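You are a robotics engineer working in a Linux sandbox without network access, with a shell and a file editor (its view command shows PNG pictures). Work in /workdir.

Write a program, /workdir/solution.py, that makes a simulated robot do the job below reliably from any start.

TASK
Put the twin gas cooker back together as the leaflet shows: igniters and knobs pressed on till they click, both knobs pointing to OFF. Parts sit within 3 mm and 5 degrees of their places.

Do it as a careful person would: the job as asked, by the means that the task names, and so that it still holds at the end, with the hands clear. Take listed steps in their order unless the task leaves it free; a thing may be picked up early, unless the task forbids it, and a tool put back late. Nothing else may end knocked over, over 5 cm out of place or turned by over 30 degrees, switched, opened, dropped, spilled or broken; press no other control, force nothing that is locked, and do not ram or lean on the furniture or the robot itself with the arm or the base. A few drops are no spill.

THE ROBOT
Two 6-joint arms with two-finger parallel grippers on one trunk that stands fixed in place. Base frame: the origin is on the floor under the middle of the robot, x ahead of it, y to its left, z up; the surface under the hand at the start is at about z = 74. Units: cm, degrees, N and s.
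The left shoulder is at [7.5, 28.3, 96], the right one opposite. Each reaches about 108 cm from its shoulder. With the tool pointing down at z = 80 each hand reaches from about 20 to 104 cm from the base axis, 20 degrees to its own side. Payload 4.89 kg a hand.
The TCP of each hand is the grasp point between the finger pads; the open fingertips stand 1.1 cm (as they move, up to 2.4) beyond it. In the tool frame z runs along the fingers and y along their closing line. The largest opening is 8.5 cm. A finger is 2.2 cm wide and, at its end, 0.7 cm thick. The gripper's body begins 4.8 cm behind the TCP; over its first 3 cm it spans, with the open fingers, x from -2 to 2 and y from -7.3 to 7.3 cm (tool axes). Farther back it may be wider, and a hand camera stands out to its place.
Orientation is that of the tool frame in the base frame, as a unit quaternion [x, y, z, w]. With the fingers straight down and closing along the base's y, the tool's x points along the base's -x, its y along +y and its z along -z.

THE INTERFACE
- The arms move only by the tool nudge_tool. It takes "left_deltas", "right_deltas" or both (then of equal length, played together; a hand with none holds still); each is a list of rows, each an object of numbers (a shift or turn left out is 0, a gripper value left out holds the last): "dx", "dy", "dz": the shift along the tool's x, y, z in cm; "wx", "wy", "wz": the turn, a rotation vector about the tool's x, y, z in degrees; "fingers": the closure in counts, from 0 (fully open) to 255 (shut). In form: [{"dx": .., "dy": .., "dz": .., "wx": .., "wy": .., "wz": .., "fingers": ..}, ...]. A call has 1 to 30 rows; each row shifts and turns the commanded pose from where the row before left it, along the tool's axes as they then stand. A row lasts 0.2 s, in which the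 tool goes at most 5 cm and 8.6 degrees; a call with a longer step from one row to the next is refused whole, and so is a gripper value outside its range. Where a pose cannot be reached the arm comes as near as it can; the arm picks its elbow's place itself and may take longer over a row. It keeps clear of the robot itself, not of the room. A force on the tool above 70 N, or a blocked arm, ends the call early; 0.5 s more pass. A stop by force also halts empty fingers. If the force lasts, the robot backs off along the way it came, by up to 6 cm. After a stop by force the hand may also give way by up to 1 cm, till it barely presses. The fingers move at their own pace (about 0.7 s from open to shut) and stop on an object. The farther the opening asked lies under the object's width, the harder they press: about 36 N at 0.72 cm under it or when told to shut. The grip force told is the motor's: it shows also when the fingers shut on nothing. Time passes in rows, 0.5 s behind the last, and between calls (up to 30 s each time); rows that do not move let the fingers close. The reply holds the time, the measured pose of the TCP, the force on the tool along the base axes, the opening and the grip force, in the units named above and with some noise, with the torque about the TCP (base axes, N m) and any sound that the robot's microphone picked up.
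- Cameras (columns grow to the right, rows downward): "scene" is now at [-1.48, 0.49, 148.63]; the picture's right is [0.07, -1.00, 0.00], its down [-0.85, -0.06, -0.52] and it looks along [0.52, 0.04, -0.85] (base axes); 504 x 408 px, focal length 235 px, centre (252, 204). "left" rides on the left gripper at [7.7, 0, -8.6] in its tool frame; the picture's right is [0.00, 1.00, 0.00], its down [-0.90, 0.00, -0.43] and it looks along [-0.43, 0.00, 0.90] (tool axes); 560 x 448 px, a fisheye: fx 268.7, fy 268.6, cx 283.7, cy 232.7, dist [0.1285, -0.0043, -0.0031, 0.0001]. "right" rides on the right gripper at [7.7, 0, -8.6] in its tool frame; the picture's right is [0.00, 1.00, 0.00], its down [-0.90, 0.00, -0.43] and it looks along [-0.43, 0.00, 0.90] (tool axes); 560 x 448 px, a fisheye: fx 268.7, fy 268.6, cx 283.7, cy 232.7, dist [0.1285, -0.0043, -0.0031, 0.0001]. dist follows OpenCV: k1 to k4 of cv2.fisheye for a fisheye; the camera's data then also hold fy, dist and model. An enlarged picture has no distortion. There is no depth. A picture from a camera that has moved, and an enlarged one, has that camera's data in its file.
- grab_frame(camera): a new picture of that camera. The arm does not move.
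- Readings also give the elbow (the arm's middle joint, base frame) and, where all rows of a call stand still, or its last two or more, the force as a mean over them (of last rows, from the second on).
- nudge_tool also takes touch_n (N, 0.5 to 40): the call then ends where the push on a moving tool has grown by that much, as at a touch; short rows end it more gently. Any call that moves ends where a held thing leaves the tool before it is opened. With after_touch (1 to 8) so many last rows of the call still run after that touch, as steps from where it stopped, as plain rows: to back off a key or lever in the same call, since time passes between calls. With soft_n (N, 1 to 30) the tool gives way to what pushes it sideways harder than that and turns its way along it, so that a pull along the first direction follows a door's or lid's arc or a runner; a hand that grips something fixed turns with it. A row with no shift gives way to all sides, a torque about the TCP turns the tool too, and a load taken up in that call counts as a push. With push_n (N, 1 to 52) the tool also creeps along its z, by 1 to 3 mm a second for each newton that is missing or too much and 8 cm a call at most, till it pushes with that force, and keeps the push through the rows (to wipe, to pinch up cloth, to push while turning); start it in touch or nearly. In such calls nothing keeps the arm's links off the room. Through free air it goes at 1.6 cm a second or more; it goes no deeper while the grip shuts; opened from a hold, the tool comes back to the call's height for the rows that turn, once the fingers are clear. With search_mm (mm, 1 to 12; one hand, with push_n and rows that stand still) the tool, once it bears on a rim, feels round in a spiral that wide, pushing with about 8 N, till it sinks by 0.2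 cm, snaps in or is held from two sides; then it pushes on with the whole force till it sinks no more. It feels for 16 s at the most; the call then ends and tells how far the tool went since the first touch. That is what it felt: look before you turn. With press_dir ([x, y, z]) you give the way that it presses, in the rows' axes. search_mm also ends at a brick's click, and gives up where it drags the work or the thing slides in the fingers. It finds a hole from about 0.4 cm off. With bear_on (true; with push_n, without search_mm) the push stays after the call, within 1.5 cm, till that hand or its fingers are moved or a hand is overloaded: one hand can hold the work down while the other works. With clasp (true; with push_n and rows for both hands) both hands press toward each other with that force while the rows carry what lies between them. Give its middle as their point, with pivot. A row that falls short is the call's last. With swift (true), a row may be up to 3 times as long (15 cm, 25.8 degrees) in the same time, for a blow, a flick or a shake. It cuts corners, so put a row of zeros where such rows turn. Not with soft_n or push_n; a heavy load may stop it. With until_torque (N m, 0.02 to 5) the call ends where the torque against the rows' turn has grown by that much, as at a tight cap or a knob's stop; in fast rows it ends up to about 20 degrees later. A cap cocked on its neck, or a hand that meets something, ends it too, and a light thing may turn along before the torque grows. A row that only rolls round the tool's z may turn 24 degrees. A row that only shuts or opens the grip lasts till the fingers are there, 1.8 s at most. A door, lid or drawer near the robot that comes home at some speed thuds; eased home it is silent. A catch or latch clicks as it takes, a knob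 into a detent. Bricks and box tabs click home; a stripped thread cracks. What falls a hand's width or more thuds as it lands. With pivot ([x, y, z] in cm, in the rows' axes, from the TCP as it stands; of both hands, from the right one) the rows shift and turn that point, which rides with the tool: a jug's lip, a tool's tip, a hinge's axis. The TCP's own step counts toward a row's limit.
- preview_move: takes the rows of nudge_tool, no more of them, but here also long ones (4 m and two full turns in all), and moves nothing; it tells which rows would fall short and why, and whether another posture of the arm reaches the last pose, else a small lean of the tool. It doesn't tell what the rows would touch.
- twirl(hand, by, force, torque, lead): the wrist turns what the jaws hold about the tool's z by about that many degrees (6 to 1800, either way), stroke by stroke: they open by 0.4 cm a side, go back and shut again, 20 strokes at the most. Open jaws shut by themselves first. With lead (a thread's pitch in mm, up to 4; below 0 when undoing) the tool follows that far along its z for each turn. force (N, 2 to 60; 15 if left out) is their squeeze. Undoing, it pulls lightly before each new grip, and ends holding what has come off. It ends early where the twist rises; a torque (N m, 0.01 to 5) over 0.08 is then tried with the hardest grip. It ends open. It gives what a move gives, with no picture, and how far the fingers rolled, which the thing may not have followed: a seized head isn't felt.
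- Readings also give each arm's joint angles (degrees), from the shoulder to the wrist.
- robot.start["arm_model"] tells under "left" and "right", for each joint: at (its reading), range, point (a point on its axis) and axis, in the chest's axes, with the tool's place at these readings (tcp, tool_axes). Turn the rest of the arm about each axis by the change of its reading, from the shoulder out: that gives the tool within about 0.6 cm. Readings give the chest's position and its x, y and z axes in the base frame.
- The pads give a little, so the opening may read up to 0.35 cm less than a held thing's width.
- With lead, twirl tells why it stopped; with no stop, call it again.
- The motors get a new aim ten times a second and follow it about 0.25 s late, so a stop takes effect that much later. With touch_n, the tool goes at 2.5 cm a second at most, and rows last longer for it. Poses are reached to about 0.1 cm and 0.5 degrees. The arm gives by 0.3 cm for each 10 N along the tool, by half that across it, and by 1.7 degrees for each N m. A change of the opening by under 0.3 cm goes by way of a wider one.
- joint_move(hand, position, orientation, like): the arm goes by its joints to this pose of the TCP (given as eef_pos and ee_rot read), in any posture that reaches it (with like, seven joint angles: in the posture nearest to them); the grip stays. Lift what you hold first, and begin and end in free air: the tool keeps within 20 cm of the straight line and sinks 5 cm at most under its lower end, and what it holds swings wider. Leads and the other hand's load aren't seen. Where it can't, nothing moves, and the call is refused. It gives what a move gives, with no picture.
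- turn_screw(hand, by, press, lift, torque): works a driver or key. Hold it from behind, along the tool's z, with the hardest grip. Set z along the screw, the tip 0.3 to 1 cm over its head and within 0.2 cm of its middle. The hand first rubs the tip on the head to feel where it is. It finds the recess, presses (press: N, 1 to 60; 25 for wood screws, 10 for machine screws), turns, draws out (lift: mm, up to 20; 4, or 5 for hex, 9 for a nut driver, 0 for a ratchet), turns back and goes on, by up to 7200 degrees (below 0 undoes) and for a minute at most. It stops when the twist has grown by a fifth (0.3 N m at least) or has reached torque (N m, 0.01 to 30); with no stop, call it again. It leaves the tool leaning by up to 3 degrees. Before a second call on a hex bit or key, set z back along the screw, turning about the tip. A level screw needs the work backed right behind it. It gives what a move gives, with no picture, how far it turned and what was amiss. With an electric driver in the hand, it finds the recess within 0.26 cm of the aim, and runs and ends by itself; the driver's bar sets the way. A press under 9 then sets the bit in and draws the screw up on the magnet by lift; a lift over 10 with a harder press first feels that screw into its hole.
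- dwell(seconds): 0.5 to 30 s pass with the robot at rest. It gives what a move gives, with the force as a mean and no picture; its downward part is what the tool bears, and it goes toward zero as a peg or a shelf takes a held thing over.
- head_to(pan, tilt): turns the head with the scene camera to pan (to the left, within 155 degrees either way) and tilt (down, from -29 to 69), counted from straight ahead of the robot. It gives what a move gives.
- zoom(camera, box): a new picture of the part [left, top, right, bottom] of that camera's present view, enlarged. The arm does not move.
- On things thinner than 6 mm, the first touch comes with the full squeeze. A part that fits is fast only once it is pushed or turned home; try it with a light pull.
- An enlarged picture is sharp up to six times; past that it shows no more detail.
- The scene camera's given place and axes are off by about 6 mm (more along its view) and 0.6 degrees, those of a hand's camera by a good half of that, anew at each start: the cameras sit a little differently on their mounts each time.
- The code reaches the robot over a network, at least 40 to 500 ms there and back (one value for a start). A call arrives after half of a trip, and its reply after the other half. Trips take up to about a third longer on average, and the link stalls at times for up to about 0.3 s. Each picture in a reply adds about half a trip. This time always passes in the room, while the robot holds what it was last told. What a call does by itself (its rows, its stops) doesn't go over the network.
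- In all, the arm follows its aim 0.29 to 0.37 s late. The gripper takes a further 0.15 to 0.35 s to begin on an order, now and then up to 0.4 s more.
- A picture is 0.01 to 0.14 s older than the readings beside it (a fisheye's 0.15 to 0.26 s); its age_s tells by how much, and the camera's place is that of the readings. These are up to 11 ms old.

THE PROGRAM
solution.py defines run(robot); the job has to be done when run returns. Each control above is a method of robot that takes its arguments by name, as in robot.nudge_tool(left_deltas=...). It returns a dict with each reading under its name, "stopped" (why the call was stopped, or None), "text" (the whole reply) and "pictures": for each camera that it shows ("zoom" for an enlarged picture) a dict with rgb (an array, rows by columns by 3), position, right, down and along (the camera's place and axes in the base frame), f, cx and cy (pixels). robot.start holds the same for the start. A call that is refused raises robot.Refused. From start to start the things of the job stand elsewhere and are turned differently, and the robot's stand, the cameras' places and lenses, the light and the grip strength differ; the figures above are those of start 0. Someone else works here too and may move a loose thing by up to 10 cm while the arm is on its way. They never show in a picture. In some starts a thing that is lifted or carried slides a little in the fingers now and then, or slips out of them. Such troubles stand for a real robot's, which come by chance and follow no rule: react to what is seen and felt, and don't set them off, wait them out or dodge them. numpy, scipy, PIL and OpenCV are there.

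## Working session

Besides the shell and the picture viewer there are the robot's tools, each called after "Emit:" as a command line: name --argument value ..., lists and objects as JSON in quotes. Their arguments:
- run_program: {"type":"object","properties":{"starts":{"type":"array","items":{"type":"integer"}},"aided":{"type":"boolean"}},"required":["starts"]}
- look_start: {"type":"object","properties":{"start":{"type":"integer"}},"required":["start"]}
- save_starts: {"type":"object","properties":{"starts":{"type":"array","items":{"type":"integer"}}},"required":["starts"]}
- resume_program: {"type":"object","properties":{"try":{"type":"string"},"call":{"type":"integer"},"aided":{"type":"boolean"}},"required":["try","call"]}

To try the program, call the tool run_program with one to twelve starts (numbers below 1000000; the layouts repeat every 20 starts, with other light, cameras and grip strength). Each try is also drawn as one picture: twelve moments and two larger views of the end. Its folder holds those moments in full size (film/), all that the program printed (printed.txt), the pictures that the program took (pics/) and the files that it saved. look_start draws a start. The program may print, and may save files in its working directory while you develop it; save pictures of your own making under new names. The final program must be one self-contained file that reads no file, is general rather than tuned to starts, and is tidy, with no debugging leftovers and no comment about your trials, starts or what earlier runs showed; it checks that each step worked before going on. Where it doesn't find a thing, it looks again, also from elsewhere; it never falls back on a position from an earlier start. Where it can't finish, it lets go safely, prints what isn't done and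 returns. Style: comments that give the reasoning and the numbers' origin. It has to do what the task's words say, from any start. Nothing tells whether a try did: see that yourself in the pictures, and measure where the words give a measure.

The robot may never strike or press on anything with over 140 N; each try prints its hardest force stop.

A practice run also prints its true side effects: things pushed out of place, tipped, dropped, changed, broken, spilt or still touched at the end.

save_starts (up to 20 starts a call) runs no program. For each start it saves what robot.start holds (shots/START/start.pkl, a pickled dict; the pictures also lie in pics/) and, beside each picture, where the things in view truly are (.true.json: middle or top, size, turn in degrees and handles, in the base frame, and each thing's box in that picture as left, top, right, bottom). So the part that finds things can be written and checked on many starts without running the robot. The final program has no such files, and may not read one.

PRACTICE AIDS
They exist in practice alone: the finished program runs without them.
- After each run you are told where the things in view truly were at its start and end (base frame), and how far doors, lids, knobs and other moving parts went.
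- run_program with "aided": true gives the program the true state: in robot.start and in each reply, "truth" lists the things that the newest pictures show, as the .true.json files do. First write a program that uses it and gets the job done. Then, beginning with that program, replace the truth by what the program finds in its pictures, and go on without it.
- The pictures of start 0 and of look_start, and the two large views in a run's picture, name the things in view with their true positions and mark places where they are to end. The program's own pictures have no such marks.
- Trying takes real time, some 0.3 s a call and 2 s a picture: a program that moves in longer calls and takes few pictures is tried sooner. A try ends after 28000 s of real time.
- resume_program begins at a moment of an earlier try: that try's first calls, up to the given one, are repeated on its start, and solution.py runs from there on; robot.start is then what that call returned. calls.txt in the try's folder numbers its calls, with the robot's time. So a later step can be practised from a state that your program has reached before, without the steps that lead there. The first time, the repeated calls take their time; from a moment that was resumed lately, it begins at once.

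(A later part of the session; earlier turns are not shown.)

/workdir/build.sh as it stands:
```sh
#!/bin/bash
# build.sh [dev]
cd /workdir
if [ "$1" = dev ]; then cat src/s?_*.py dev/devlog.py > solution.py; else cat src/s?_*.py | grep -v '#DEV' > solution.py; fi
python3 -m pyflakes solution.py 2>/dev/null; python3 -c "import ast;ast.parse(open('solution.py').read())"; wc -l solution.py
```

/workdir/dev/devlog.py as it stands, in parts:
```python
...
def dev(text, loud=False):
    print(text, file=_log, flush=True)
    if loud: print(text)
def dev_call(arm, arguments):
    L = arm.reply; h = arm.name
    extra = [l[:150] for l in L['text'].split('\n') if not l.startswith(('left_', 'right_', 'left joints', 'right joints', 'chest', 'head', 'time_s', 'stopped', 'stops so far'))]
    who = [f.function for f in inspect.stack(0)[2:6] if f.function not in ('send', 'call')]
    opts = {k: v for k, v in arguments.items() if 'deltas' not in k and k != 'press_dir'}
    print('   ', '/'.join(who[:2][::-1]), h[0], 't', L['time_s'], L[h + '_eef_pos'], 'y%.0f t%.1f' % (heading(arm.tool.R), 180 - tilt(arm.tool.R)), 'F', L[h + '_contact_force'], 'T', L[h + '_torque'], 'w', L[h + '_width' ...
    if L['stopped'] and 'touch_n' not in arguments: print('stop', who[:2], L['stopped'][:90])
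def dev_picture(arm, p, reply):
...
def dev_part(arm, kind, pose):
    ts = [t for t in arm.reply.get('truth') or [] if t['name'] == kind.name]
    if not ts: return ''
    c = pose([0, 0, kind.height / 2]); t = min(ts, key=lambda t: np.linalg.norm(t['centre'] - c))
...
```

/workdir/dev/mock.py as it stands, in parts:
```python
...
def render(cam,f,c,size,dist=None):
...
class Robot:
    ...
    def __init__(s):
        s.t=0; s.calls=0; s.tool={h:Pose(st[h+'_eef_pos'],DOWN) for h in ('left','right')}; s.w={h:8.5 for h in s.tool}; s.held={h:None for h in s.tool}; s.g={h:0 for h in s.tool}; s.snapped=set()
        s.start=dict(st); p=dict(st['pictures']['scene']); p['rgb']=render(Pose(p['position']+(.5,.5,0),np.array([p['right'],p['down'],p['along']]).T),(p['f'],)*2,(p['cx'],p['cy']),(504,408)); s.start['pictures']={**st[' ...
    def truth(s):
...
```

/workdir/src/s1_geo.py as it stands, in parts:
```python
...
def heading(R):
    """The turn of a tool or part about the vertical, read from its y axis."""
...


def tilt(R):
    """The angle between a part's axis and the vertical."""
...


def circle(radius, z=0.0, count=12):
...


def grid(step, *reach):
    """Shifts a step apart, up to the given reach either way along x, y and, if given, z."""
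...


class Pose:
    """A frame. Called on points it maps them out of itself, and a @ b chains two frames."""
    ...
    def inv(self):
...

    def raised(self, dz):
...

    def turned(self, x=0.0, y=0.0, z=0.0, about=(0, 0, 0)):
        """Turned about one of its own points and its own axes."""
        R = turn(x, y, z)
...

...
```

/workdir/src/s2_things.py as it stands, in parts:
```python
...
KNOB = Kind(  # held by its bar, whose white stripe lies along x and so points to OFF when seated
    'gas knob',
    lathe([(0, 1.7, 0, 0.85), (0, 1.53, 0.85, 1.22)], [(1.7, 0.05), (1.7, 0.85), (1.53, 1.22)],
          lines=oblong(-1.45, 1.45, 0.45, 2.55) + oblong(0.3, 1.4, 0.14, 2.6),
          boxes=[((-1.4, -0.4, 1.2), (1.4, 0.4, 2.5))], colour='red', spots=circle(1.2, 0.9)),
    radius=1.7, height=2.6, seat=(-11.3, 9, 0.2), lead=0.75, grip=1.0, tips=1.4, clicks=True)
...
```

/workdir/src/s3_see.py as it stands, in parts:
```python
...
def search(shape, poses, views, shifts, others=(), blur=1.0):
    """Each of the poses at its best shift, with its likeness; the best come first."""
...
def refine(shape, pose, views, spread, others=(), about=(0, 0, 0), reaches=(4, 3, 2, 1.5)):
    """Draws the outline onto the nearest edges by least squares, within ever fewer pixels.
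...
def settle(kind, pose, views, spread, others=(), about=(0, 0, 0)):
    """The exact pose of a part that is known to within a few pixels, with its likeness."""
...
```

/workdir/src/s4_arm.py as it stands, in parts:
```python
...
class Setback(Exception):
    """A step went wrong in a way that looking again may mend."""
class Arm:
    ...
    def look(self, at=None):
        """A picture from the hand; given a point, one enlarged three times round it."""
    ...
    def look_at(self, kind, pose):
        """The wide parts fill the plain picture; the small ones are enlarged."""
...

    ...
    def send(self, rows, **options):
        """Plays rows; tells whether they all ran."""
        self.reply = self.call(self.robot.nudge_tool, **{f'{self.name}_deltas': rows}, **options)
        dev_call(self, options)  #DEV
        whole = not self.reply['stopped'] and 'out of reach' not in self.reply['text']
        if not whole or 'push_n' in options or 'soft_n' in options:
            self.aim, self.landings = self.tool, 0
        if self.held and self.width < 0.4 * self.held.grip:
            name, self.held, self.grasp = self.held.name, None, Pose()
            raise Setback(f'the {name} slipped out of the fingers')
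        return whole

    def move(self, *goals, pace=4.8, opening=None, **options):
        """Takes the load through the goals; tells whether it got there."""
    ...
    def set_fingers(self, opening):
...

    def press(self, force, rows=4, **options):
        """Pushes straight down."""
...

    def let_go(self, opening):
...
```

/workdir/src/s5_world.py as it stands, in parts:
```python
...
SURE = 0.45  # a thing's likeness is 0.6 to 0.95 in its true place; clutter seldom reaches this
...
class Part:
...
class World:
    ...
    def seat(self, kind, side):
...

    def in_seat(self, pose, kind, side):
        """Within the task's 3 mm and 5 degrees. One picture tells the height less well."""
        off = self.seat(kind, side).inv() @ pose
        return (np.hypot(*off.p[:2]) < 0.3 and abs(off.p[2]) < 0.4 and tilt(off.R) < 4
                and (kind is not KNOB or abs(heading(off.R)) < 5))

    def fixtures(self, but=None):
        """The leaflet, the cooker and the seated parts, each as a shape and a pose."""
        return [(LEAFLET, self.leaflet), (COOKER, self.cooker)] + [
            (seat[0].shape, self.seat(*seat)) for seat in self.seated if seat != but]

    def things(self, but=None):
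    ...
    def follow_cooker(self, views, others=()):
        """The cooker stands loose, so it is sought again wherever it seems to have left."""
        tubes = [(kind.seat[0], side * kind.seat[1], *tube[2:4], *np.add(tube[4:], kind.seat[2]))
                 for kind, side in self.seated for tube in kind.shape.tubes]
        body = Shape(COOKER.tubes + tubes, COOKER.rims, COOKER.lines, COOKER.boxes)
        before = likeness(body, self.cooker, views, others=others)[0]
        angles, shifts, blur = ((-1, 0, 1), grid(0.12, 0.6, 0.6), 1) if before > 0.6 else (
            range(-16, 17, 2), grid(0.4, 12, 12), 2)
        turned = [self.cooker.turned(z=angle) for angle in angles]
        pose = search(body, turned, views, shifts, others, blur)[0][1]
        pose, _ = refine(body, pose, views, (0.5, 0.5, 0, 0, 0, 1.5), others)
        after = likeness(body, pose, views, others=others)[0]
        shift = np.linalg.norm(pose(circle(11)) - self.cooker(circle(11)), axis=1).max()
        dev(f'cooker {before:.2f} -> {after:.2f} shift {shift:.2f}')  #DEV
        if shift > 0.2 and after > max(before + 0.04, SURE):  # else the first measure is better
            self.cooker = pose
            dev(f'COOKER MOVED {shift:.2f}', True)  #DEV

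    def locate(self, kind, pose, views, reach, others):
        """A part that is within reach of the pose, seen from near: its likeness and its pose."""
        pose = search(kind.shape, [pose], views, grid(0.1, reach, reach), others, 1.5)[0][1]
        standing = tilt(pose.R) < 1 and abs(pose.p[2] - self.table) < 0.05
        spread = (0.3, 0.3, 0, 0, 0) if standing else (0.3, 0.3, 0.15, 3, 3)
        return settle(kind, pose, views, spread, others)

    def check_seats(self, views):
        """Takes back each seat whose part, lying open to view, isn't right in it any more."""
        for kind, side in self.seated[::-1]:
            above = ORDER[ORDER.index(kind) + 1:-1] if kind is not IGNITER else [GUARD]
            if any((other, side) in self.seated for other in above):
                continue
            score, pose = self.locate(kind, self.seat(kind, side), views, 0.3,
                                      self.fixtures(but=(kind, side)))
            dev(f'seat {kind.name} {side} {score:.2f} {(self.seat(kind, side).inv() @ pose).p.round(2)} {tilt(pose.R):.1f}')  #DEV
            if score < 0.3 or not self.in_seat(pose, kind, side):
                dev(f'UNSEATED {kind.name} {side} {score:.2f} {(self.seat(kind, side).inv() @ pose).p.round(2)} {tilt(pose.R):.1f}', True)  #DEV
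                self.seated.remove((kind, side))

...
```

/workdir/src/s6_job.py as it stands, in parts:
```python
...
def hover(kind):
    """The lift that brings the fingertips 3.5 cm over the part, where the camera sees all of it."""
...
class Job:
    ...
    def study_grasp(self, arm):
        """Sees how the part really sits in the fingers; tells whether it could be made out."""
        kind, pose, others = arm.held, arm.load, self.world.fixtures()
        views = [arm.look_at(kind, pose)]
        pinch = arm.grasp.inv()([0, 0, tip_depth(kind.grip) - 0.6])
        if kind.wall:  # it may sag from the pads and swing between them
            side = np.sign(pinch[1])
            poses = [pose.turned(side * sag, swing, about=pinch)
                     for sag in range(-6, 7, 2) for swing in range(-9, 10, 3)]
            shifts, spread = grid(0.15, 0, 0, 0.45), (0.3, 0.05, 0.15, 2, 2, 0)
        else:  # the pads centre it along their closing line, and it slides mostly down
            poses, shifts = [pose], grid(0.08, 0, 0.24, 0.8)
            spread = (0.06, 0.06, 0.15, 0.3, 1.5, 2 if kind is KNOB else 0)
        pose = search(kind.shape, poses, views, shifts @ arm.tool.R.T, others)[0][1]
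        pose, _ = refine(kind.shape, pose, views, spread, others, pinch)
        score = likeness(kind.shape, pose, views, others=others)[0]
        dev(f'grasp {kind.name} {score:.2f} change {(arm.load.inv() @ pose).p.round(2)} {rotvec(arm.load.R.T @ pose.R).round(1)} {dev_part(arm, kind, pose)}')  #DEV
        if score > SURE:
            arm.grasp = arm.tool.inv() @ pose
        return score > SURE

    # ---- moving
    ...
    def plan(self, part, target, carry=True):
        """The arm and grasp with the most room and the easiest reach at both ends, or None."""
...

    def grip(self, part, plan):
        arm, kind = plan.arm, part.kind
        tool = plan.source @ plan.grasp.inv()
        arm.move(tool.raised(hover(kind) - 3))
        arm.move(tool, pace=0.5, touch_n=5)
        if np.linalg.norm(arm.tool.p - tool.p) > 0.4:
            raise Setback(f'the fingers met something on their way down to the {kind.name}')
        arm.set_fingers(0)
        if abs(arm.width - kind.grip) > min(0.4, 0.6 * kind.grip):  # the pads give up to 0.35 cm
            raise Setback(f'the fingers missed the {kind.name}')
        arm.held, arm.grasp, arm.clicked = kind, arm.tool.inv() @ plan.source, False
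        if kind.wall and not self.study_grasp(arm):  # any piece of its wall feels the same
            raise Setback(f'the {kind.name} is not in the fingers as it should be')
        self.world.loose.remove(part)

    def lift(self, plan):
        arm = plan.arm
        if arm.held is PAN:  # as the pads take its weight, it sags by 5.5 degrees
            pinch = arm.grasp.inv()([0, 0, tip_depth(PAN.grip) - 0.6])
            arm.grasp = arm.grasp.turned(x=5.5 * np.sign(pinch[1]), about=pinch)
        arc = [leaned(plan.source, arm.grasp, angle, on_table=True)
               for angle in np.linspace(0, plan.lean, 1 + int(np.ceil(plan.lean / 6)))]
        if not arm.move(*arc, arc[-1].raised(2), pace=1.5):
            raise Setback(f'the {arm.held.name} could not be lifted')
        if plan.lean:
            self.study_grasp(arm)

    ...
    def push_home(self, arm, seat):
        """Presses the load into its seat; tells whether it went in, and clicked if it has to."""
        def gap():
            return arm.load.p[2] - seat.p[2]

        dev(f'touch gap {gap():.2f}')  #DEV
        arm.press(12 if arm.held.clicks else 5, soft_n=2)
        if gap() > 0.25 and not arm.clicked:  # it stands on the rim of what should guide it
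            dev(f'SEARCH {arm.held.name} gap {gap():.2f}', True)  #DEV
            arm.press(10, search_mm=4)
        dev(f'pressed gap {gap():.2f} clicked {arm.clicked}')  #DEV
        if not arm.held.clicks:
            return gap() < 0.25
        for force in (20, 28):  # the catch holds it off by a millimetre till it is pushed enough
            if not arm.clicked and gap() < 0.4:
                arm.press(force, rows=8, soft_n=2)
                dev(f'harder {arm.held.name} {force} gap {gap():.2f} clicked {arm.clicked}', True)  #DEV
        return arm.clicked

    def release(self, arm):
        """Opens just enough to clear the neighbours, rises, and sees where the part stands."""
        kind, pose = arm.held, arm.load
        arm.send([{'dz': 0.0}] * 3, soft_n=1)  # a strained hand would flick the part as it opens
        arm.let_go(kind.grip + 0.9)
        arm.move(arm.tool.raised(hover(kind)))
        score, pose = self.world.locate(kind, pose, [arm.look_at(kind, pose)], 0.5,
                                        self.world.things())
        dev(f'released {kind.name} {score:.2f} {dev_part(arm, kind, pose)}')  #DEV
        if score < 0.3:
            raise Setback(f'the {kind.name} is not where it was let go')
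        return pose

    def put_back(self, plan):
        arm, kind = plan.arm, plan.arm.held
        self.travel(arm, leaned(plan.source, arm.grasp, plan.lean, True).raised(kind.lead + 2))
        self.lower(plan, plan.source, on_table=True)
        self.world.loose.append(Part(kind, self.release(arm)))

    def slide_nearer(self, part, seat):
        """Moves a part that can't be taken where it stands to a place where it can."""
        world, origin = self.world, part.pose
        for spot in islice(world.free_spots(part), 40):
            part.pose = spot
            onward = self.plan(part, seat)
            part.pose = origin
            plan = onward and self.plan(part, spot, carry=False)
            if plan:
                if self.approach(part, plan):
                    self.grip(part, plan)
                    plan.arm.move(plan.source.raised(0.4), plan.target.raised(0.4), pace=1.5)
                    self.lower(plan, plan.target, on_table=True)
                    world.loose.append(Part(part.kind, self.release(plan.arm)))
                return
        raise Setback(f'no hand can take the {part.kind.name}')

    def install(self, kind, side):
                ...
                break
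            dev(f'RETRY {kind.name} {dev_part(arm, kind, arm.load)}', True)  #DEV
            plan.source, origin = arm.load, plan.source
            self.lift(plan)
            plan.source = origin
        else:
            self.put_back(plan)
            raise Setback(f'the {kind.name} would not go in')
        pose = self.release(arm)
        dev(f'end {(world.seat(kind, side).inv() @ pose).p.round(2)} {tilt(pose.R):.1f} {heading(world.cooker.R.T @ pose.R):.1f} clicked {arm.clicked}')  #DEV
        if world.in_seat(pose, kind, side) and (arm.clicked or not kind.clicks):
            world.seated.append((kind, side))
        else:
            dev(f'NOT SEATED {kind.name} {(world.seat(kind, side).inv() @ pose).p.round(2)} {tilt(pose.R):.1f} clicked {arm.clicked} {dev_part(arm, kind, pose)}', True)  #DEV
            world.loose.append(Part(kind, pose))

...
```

View /workdir/pics/m1.png

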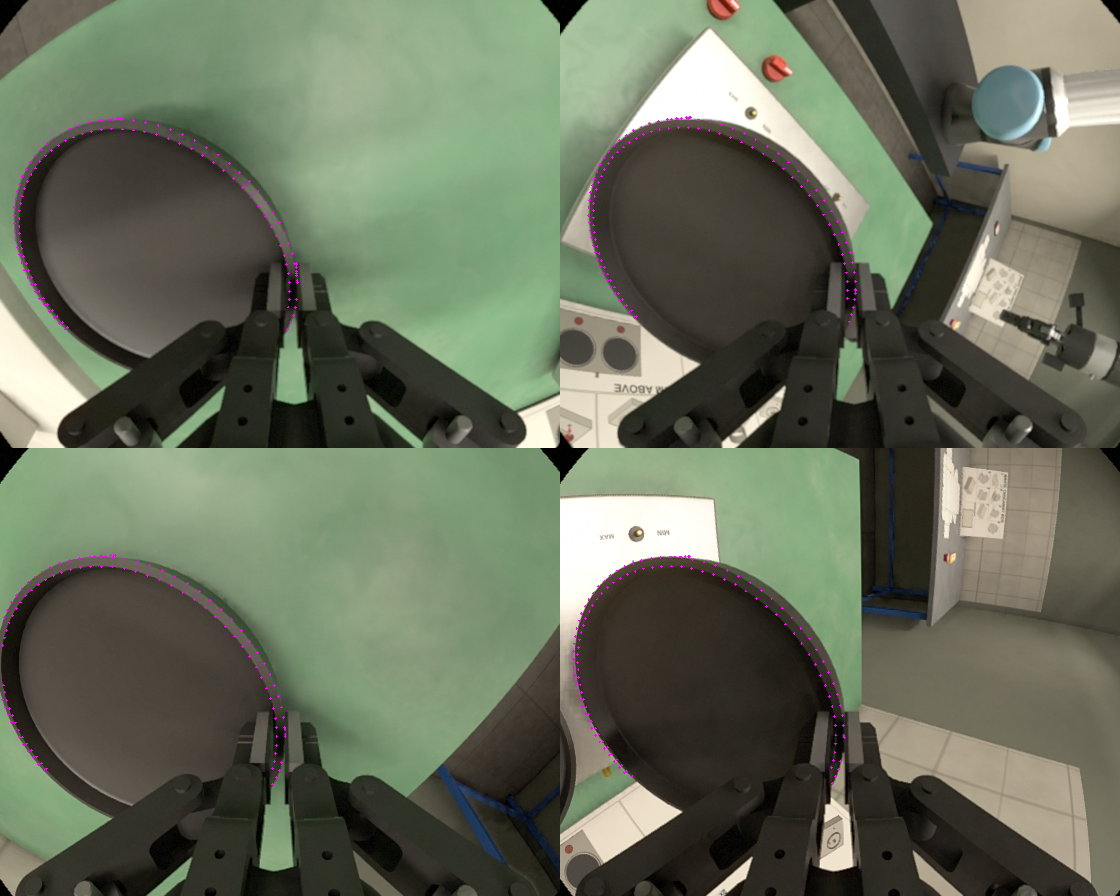

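```bash
cd /workdir/runs; for r in 015_*; do echo $r; grep -E "^(==|end|touch gap|pressed|seat|cooker)" $r/log.txt | awk '/^==/{printf "\n%s %s:", $3, $4; next} /^touch/{printf " t%s", $3; next} /^pressed/{printf " p%s", $3; next} /^cooker/{printf " c%s>%s/%s", $2,$4,$6; next} {printf " %s", $0}' | sed 's/clicked False//; s/  */ /g' | cut -c1-190; echo; done; grep -h -A6 "== guard" 0*/log.txt | grep "^grip" | grep -o " w [0-9.]*" | sort | head -3
```

```text
015_start301
 c0.92>0.92/0.02
igniter -1: c0.91>0.92/0.04 t0.60 p-0.05 end [ 0.01 -0.01 -0.03] 0.4 0.2 clicked True
igniter 1: c0.88>0.88/0.02 t0.67 p-0.05 end [-0.03 -0. -0.04] 0.5 0.1 clicked True
base -1: c0.89>0.89/0.02 seat spark igniter 1 0.65 [-0.02 0.02 0.03] 0.7 seat spark igniter -1 0.72 [-0.02 -0.02 0.02] 0.2
base -1: c0.88>0.90/0.03 t1.09 p-0.02 end [-0.01 -0.03 -0.03] 0.3 46.0 
base 1: c0.89>0.87/0.03 t1.20 p0.01 end [-0.07 0.06 0.05] 0.2 -45.4 
ring -1: c0.89>0.87/0.24 t0.01 p0.01 end [-0.01 0.07 -0.01] 0.3 30.0 
ring 1: c0.89>0.89/0.03 t0.48 p0.16 end [0.05 0.04 0.03] 0.2 -29.8 
cap -1: c0.85>0.86/0.04 t0.02 p0.02 end [-0.03 -0.03 0.05] 0.3 30.0 
cap 1: c0.90>0.89/0.04 t0.05 p0.05 end [ 0.11 -0.04 0.09] 0.4 -29.7 
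guard -1: c0.81>0.79/0.10 t0.12 p-0.04 end [-0.06 0.09 -0.05] 1.7 29.9 
guard 1: c0.77>0.77/0.11 t-0.06 p-0.12 end [ 0.12 0.08 -0.14] 1.3 -0.2 
pan -1: c0.37>0.35/0.24 t-0.17 p-0.19 end [-0.01 -0.02 -0.08] 0.2 45.0 
pan 1: c0.25>0.24/5.33 t0.10 p-0.14 end [-0.22 0.08 -0.09] 1.0 0.2 
knob -1: c0.87>0.88/0.12 t-0.09 p-0.09 end [ 0.06 -0.01 -0.04] 0.2 0.2 clicked True
knob 1: c0.90>0.91/0.06 t-0.01 p-0.01 end [ 0. -0.03 0. ] 0.3 0.3 clicked True c0.94>0.93/0.18 seat gas knob 1 0.87 [-0.05 -0. 0.01] 1.2 seat gas knob -1 0.86 [-0.04 -0.02 0.04] 1.2 seat cre

015_start306
 c0.92>0.91/0.03
igniter -1: c0.90>0.91/0.02 t0.69 p0.00 end [ 0.01 -0.01 -0.01] 0.4 0.2 clicked True
igniter 1: c0.90>0.92/0.04 t-0.01 p-0.01 end [-0.03 0. -0.01] 0.3 0.1 clicked True
base -1: c0.87>0.88/0.01 t1.19 p-0.00 end [ 0. -0.02 0.03] 0.4 44.3 
base 1: c0.87>0.87/0.05 t1.18 p-0.05 end [0.02 0.05 0.01] 0.3 -45.2 
ring -1: c0.88>0.88/0.05 t0.39 p0.01 end [0.13 0.05 0.04] 0.4 30.1 
ring 1: c0.85>0.86/0.04 t-0.02 p-0.02 end [ 0.01 -0.06 0.01] 0.4 -30.2 
cap -1: c0.86>0.86/0.04 t0.00 p0.00 end [-0. -0.08 0.06] 0.3 30.1 
cap 1: c0.90>0.90/0.00 t0.43 p-0.01 end [-0.15 -0.07 0.05] 0.4 -30.2 
guard -1: c0.73>0.74/0.13 t0.84 p0.35 c0.80>0.82/0.04 t0.15 p0.14 end [-0.04 0. 0.09] 0.1 15.3 
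guard 1: c0.85>0.85/0.04 seat wind guard -1 0.67 [-0.03 -0.02 -0.06] 0.3 seat burner cap 1 0.93 [-0.15 -0.05 -0.01] 0.5 seat spark igniter 1 0.61 [-0.07 0. 0.02] 0.2
guard 1: c0.85>0.85/0.05 seat wind guard -1 0.66 [-0.01 -0.03 -0.03] 0.3 seat burner cap 1 0.93 [-0.13 -0.07 0.02] 0.6 seat spark igniter 1 0.63 [-0.02 -0.01 0.01] 0.2
guard 1: c0.83>0.84/0.04 t-0.06 p-0.11 end [ 0.07 0.03 -0.04] 0.9 -15.0 
pan -1: c0.37>0.35/0.19 t0.22 p0.22 end [0.11 0.04 0.1 ] 0.7 29.6 
pan 1: c0.23>0.13/4.62 t-0.35 p-0.38 end [-0.03 -0.19 -0.36] 1.9 -15.2 
knob -1: c0.85>0.86/0.04 t-0.06 p-0.07 end [-0.02 0.01 -0.01] 0.2 1.0 clicked True
knob 1: c0.97>0.94/0.14 t0.03 p0.03 end [ 0.01 -0.02 0.06] 0.2 0.1 clicked True c0.95>0.94/0.06 seat gas knob 1 0.87 [-0.03 -0.04 0.07] 0.9 seat gas knob -1 0.88 [-0.04 -0.03 0.08] 0.8 seat 

015_start314
 c0.91>0.90/0.03
igniter -1: c0.89>0.90/0.04 t0.63 p-0.02 end [ 0.04 0.02 -0.01] 0.2 -0.1 clicked True
igniter 1: c0.94>0.94/0.02 t0.68 p-0.02 end [ 0.03 -0.02 -0.04] 0.5 -0.2 clicked True
base -1: c0.89>0.88/0.01 t1.17 p-0.04 end [ 0. -0.01 -0.03] 0.3 44.8 
base 1: c0.89>0.89/0.02 seat burner base -1 0.88 [ 0.01 -0.03 -0.01] 0.2 seat spark igniter 1 0.67 [ 0.01 -0.01 0.02] 0.4 seat spark igniter -1 0.63 [-0.01 0.01 0.02] 0.3
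base 1: c0.89>0.89/0.02 seat burner base -1 0.86 [ 0.01 -0.01 -0.01] 0.3 seat spark igniter 1 0.61 [-0.01 0.02 0.02] 0.4 seat spark igniter -1 0.61 [0. 0. 0.02] 0.2
base 1: c0.83>0.87/0.06 t1.27 p-0.12 end [ 0.01 -0.01 -0.03] 0.3 44.9 
ring -1: c0.91>0.91/0.02 t-0.01 p-0.01 end [0.06 0.09 0. ] 0.3 30.1 
ring 1: c0.81>0.85/0.02 t-0.02 p-0.02 end [ 0.05 0.03 -0.01] 0.3 45.2 
cap -1: c0.88>0.88/0.03 t0.01 p-0.01 end [ 0.03 -0.03 0.03] 0.3 29.9 
cap 1: c0.89>0.89/0.04 t0.05 p0.05 end [ 0.03 -0.04 0.09] 0.3 -30.0 
guard -1: c0.87>0.86/0.06 t-0.03 p-0.09 end [ 0.16 0.11 -0.13] 1.2 44.7 
guard 1: c0.88>0.87/0.05 t-0.28 p-0.42 end [ 0.04 0.12 -0.33] 2.5 -45.1 
pan -1: c0.41>0.40/0.25 t-0.07 p-0.09 end [ 0.02 -0.07 -0.06] 0.2 30.0 
pan 1: c0.52>0.50/0.19 t-0.18 p-0.18 end [ 0.09 0.04 -0.02] 0.5 -30.4 
knob -1: c0.86>0.91/0.09 t0.57 p-0.03 end [ 0.02 0. -0.01] 0.3 -0.4 clicked True
knob 1: c0.91>0.83/0.21 t0.64 p0.02 end [0.02 0.03 0.05] 0.2 0.1 clicked True c0.95>0.93/0.12 seat gas knob 1 0.87 [0. 0.02 0.03] 0.9 seat gas knob -1 0.88 [0.01 0. 0.05] 0.7 seat crepe pan 

015_start317
 c0.92>0.91/0.02
igniter -1: c0.91>0.89/0.04 t0.65 p-0.03 end [ 0.02 -0. -0.03] 0.4 0.0 clicked True
igniter 1: c0.94>0.93/0.03 t0.71 p0.12 end [ 0. 0. -0.06] 0.4 0.2 clicked True
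base -1: c0.91>0.91/0.02 t1.20 p-0.06 end [-0.02 -0.01 -0.02] 0.4 41.9 
base 1: c0.90>0.90/0.03 t1.23 p0.06 end [-0.01 0.01 0. ] 0.3 -45.5 
ring -1: c0.91>0.91/0.03 t0.02 p0.02 end [0.06 0.07 0.04] 0.4 30.0 
ring 1: c0.90>0.91/0.02 t0.00 p0.00 end [-0.04 0.04 0. ] 0.4 -29.9 
cap -1: c0.87>0.90/0.04 t0.49 p0.03 end [-0.06 0.06 0.08] 0.3 30.2 
cap 1: c0.91>0.91/0.04 t0.04 p0.04 end [ 0.01 -0.09 0.05] 0.5 -30.1 
guard -1: c0.82>0.79/0.04 t0.29 p0.19 end [-0.03 0.11 0.09] 0.4 15.0 
guard 1: c0.84>0.85/0.06 seat wind guard -1 0.68 [-0.01 0.12 -0.06] 0.1 seat burner cap 1 0.90 [ 0.08 -0.07 -0.03] 0.3 seat spark igniter 1 0.66 [0.01 0.03 0.02] 0.3
guard 1: c0.84>0.85/0.04 seat wind guard -1 0.67 [-0. 0.12 -0.01] 0.2 seat burner cap 1 0.90 [ 0.07 -0.1 -0.02] 0.3 seat spark igniter 1 0.65 [0.01 0. 0.02] 0.3
guard 1: c0.83>0.84/0.06 seat wind guard -1 0.68 [-0. 0.13 -0.02] 0.3 seat burner cap 1 0.91 [ 0.04 -0.11 -0.01] 0.5 seat spark igniter 1 0.61 [-0.02 -0.03 0.01] 0.1
guard 1: c0.84>0.84/0.06 seat wind guard -1 0.69 [ 0.03 0.12 -0.03] 0.3 seat burner cap 1 0.89 [ 0.04 -0.09 -0.01] 0.3 seat spark igniter 1 0.64 [-0.02 0. 0.02] 0.2
guard 1: c0.82>0.84/0.04 seat wind guard -1 0.67 [-0.03 0.13 -0.01] 0.2 seat burner cap 1 0.90 [-0. -0.12 0.02] 0.2 seat spark igniter 1 0.64 [-0.02 -0.03 0.02] 0.1
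guard 1: c0.83>0.86/0.06 seat wind guard -1 0.66 [-0.02 0.11 -0.06] 0.1 seat burner cap 1 0.91 [ 0.06 -0.08 -0.04] 0.4 seat spark igniter 1 0.65 [-0.01 0.02 0.02] 0.4
guard 1: c0.84>0.84/0.06 seat wind guard -1 0.68 [-0. 0.12 -0.03] 0.2 seat burner cap 1 0.90 [ 0.02 -0.11 -0.01] 0.4 seat spark igniter 1 0.62 [-0.02 -0.02 0.02] 0.3

 w 0.02
 w 0.28
 w 0.28
```

```bash
cd /workdir; python3 - <<'E'
def sub(p,*pairs):
    s=open(p).read()
    for a,b in pairs:
        assert s.count(a)==1,(p,a,s.count(a)); s=s.replace(a,b)
    open(p,'w').write(s)
def between(p,a,b,new):
    s=open(p).read(); i=s.index(a); j=s.index(b,i); open(p,'w').write(s[:i]+new+s[j:])
open('/workdir/dev/ed.py','w').write('''def sub(p,*pairs):
    p='/workdir/src/'+p if '/' not in p else p
    s=open(p).read()
    for a,b in pairs:
        assert s.count(a)==1,(p,a,s.count(a)); s=s.replace(a,b)
    open(p,'w').write(s)
def between(p,a,b,new):
    p='/workdir/src/'+p if '/' not in p else p
    s=open(p).read(); assert s.count(a)==1,(a,s.count(a)); i=s.index(a); j=s.index(b,i+1); open(p,'w').write(s[:i]+new+s[j:])
''')
E
cd dev; python3 - <<'E'
from ed import *
sub('s4_arm.py',("if self.held and self.width < 0.4 * self.held.grip:","if self.held and self.width < max(self.held.grip - 0.6, 0.1):"))
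between('s5_world.py',"    def in_seat(","    def fixtures(",'''    def in_seat(self, pose, kind, side, slack=0.3):
        """Within the task's 3 mm and 5 degrees."""
        off = self.seat(kind, side).inv() @ pose
        return (np.hypot(*off.p[:2]) < slack and abs(off.p[2]) < 0.3 and tilt(off.R) < 4
                and (kind is not KNOB or abs(heading(off.R)) < 5))

''')
sub('s5_world.py',("after > max(before + 0.04, SURE):","after > max(before + 0.12, 0.6):"))
between('s5_world.py',"    def locate(","    def check_seats(",'''    def locate(self, kind, pose, views, reach, others):
        """A part within reach of the pose, seen from near: its likeness and its pose. One picture
        tells height and tilt poorly, so these are only changed if that fits clearly better."""
        shifts = grid(0.1, reach, reach)
        pose = search(kind.shape, [pose], views, shifts, others, 1.5)[0][1]
        as_it_was = settle(kind, pose, views, (0.3, 0.3, 0, 0, 0), others)
        cocked = [pose.turned(*angle * way[:2], about=kind.radius * way[[1, 0, 2]] * (1, -1, 0))
                  for way in circle(1, count=8) for angle in (3, 6, 10)]  # raised on one side
        pose = search(kind.shape, [pose, *cocked], views, grid(0.1, 0.4, 0.4), others, 1.5)[0][1]
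        freely = settle(kind, pose, views, (0.3, 0.3, 0.2, 3, 3), others)
        return freely if freely[0] > as_it_was[0] + 0.08 else as_it_was

''')
between('s6_job.py',"        if kind.wall:  # it may sag","        dev(f'grasp",'''        if kind.wall:  # it may sag from the pads, and swing and twist between them
            angles = product((-4, -2, 0, 2, 4), (-6, -3, 0, 3, 6), (-4, -2, 0, 2, 4))
            poses = [pose.turned(*three, about=pinch) for three in angles]
            shifts, spread = grid(0.15, 0, 0, 0.45), (0.05, 0.05, 0.15, 2, 2, 2)
        else:  # the pads centre it along their closing line, and it slides mostly down
            poses, shifts = [pose], grid(0.08, 0, 0.24, 0.8)
            spread = (0.06, 0.06, 0.15, 0.3, 1.5, 2 if kind is KNOB else 0)
        rough = search(kind.shape, poses, views, shifts @ arm.tool.R.T, others)[:5]
        poses = [refine(kind.shape, pose, views, spread, others, pinch)[0] for _, pose in rough]
        score, pose = search(kind.shape, poses, views, np.zeros((1, 3)), others)[0]
''')
sub('s6_job.py',('''        """Sees how the part really sits in the fingers; tells whether it could be made out."""''','''        """Sees how the part really sits in the fingers."""'''),
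("""            arm.grasp = arm.tool.inv() @ pose
        return score > SURE
""","""            arm.grasp = arm.tool.inv() @ pose
"""))
between('s6_job.py',"    def grip(self","    def lift(",'''    def grip(self, part, plan):
        arm, kind, world = plan.arm, part.kind, self.world
        tool = plan.source @ plan.grasp.inv()
        arm.move(tool.raised(hover(kind) - 3))
        if arm.move(tool, pace=0.5, touch_n=5) and np.linalg.norm(arm.tool.p - tool.p) > 0.2:
            arm.move(tool, pace=0.5, touch_n=5)  # near the robot's body it lands less well
        if np.linalg.norm(arm.tool.p - tool.p) > 0.6:
            raise Setback(f'the fingers could not get down to the {kind.name}')
        arm.set_fingers(0)
        if not max(kind.grip - 0.4, 0.1) < arm.width < kind.grip + 0.4:  # the pads give 0.35 cm
            raise Setback(f'the fingers missed the {kind.name}')
        if kind.wall:  # any piece of a wall feels the same, and pinching it swings the part round
            score, plan.source = world.locate(kind, plan.source, [arm.look()], 1.2,
                                              world.things(but=part))
            dev(f'gripped {score:.2f} {dev_part(arm, kind, plan.source)}')  #DEV
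            if score < SURE:
                raise Setback(f'the {kind.name} is not in the fingers as it should be')
        arm.held, arm.grasp, arm.clicked = kind, arm.tool.inv() @ plan.source, False
        world.loose.remove(part)

''')
between('s6_job.py',"        dev(f'touch gap","        dev(f'pressed",'''        dev(f'touch gap {gap():.2f}')  #DEV
        for _ in range(4):  # giving way sideways lets a chamfer lead it in
            before = gap()
            arm.press(12 if arm.held.clicks else 5 if arm.held.wall else 8, rows=5, soft_n=1.5)
            if gap() < 0.15 or gap() > before - 0.1:
                break
        if gap() > 0.25 and not arm.clicked and not arm.held.wall:  # it stands on a rim
            dev(f'SEARCH {arm.held.name} gap {gap():.2f}', True)  #DEV
            arm.press(10, search_mm=4)
''')
between('s6_job.py',"    def release(","        dev(f'released",'''    def release(self, arm, target):
        """Opens just enough to clear the neighbours, rises, and sees where the part stands."""
        kind = arm.held
        arm.send([{'dz': 0.0}] * 3, soft_n=1)  # a strained hand would flick the part as it opens
        arm.let_go(kind.grip + 0.9)
        arm.move(arm.tool.raised(hover(kind)))
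        score, pose = self.world.locate(kind, target, [arm.look_at(kind, target)], 0.8,
                                        self.world.things())
''')
sub('s6_job.py',("Part(kind, self.release(arm))","Part(kind, self.release(arm, plan.source))"),("self.release(plan.arm)","self.release(plan.arm, plan.target)"),
("pose = self.release(arm)\n","pose = self.release(arm, seat)\n"),("if world.in_seat(pose, kind, side) and (","if world.in_seat(pose, kind, side, slack=0.24) and ("))
sub('/workdir/dev/devlog.py',("'touch_n' not in arguments:","not arguments:"))
E
python3 - <<'E'
from u2 import *
# sign check of the cocked seeds: the middle must rise
for way in circle(1,count=4): print(Pose().turned(*6*way[:2],about=5*way[[1,0,2]]*(1,-1,0)).p)
E
cd ..; ./build.sh dev; cd dev; (timeout 560 python3 mock.py 3 jamring slipcap moveguard cookerbase > /tmp/m0.txt 2>&1; cat /tmp/m0.txt)
```

```text
[ 0.   -0.03  0.52]
[ 0.03 -0.    0.52]
[0.   0.03 0.52]
[-0.03  0.    0.52]
1267 solution.py
grip [22, 22]
Stopping: the cooker is nowhere to be seen.
Not done: nothing has been put on the cooker.
calls 2 sim 0 real 5 left events ['jamring', 'slipcap', 'moveguard', 'cookerbase']
WRONG burner base [-20.21  10.92  -5.  ] 0.0
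WRONG flame ring [-21.12  21.84  -5.  ] 0.0
WRONG burner cap [ 3.24 25.11 -5.  ] 0.0
WRONG wind guard [-13.38  35.6   -5.  ] 0.0
WRONG crepe pan [ 7.82 41.43 -5.  ] 0.0
WRONG burner base [-22.3  -11.25  -5.  ] 0.0
WRONG flame ring [ -0.83 -30.13  -5.  ] 0.0
WRONG burner cap [-10.27 -26.86  -5.  ] 0.0
WRONG wind guard [ 14.89 -46.3   -5.  ] 8.537736462515939e-07
WRONG crepe pan [-12.63 -47.72  -5.  ] 0.0
WRONG spark igniter [-11.29  23.77  -5.  ] 0.0
WRONG gas knob [-20.04   3.52  -5.  ] 0.0
WRONG spark igniter [-15.76  25.14  -5.  ] 0.0
WRONG gas knob [-19.4 -28.3  -5. ] 0.0
```

```bash
cd /workdir/dev; python3 - <<'E'
from ed import *
sub('/workdir/dev/mock.py',("p['rgb']=render(Pose(p['position']+(.5,.5,0),np.array([p['right'],p['down'],p['along']]).T),(p['f'],)*2,(p['cx'],p['cy']),(504,408));","p['rgb']=cv2.resize(render(Pose(p['position']+(.5,.5,0),np.array([p['right'],p['down'],p['along']]).T),(3*p['f'],)*2,(3*p['cx'],3*p['cy']),(1512,1224)),(504,408),interpolation=cv2.INTER_AREA);"))
E
(timeout 560 python3 mock.py 3 jamring slipcap moveguard cookerbase > /tmp/m0.txt 2>&1; cat /tmp/m0.txt)
```

```text
grip [22, 22]
cal left n=7 0.92 mount [ 0.1  -0.21  0.21  0.18 -0.2   0.11] err [-0. -0. -0.] -0.0
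cal right n=7 0.92 mount [ 0.09 -0.21  0.21  0.18 -0.18  0.09] err [-0.  0. -0.] 0.0
   [event] cookerbase
COOKER MOVED 3.00
   [event] jamring
SEARCH flame ring gap 0.80
RETRY flame ring err [-0.   -0.01  0.  ] tilt 0.0/0 z [81.6]
   [event] slipcap
stop ['move', 'travel'] the held thing left the tool
Looking again: the burner cap slipped out of the fingers.
   [event] moveguard
Looking again: the wind guard is not where it was seen.
The cooker is together.
calls 245 sim 414 real 130 left events []
```

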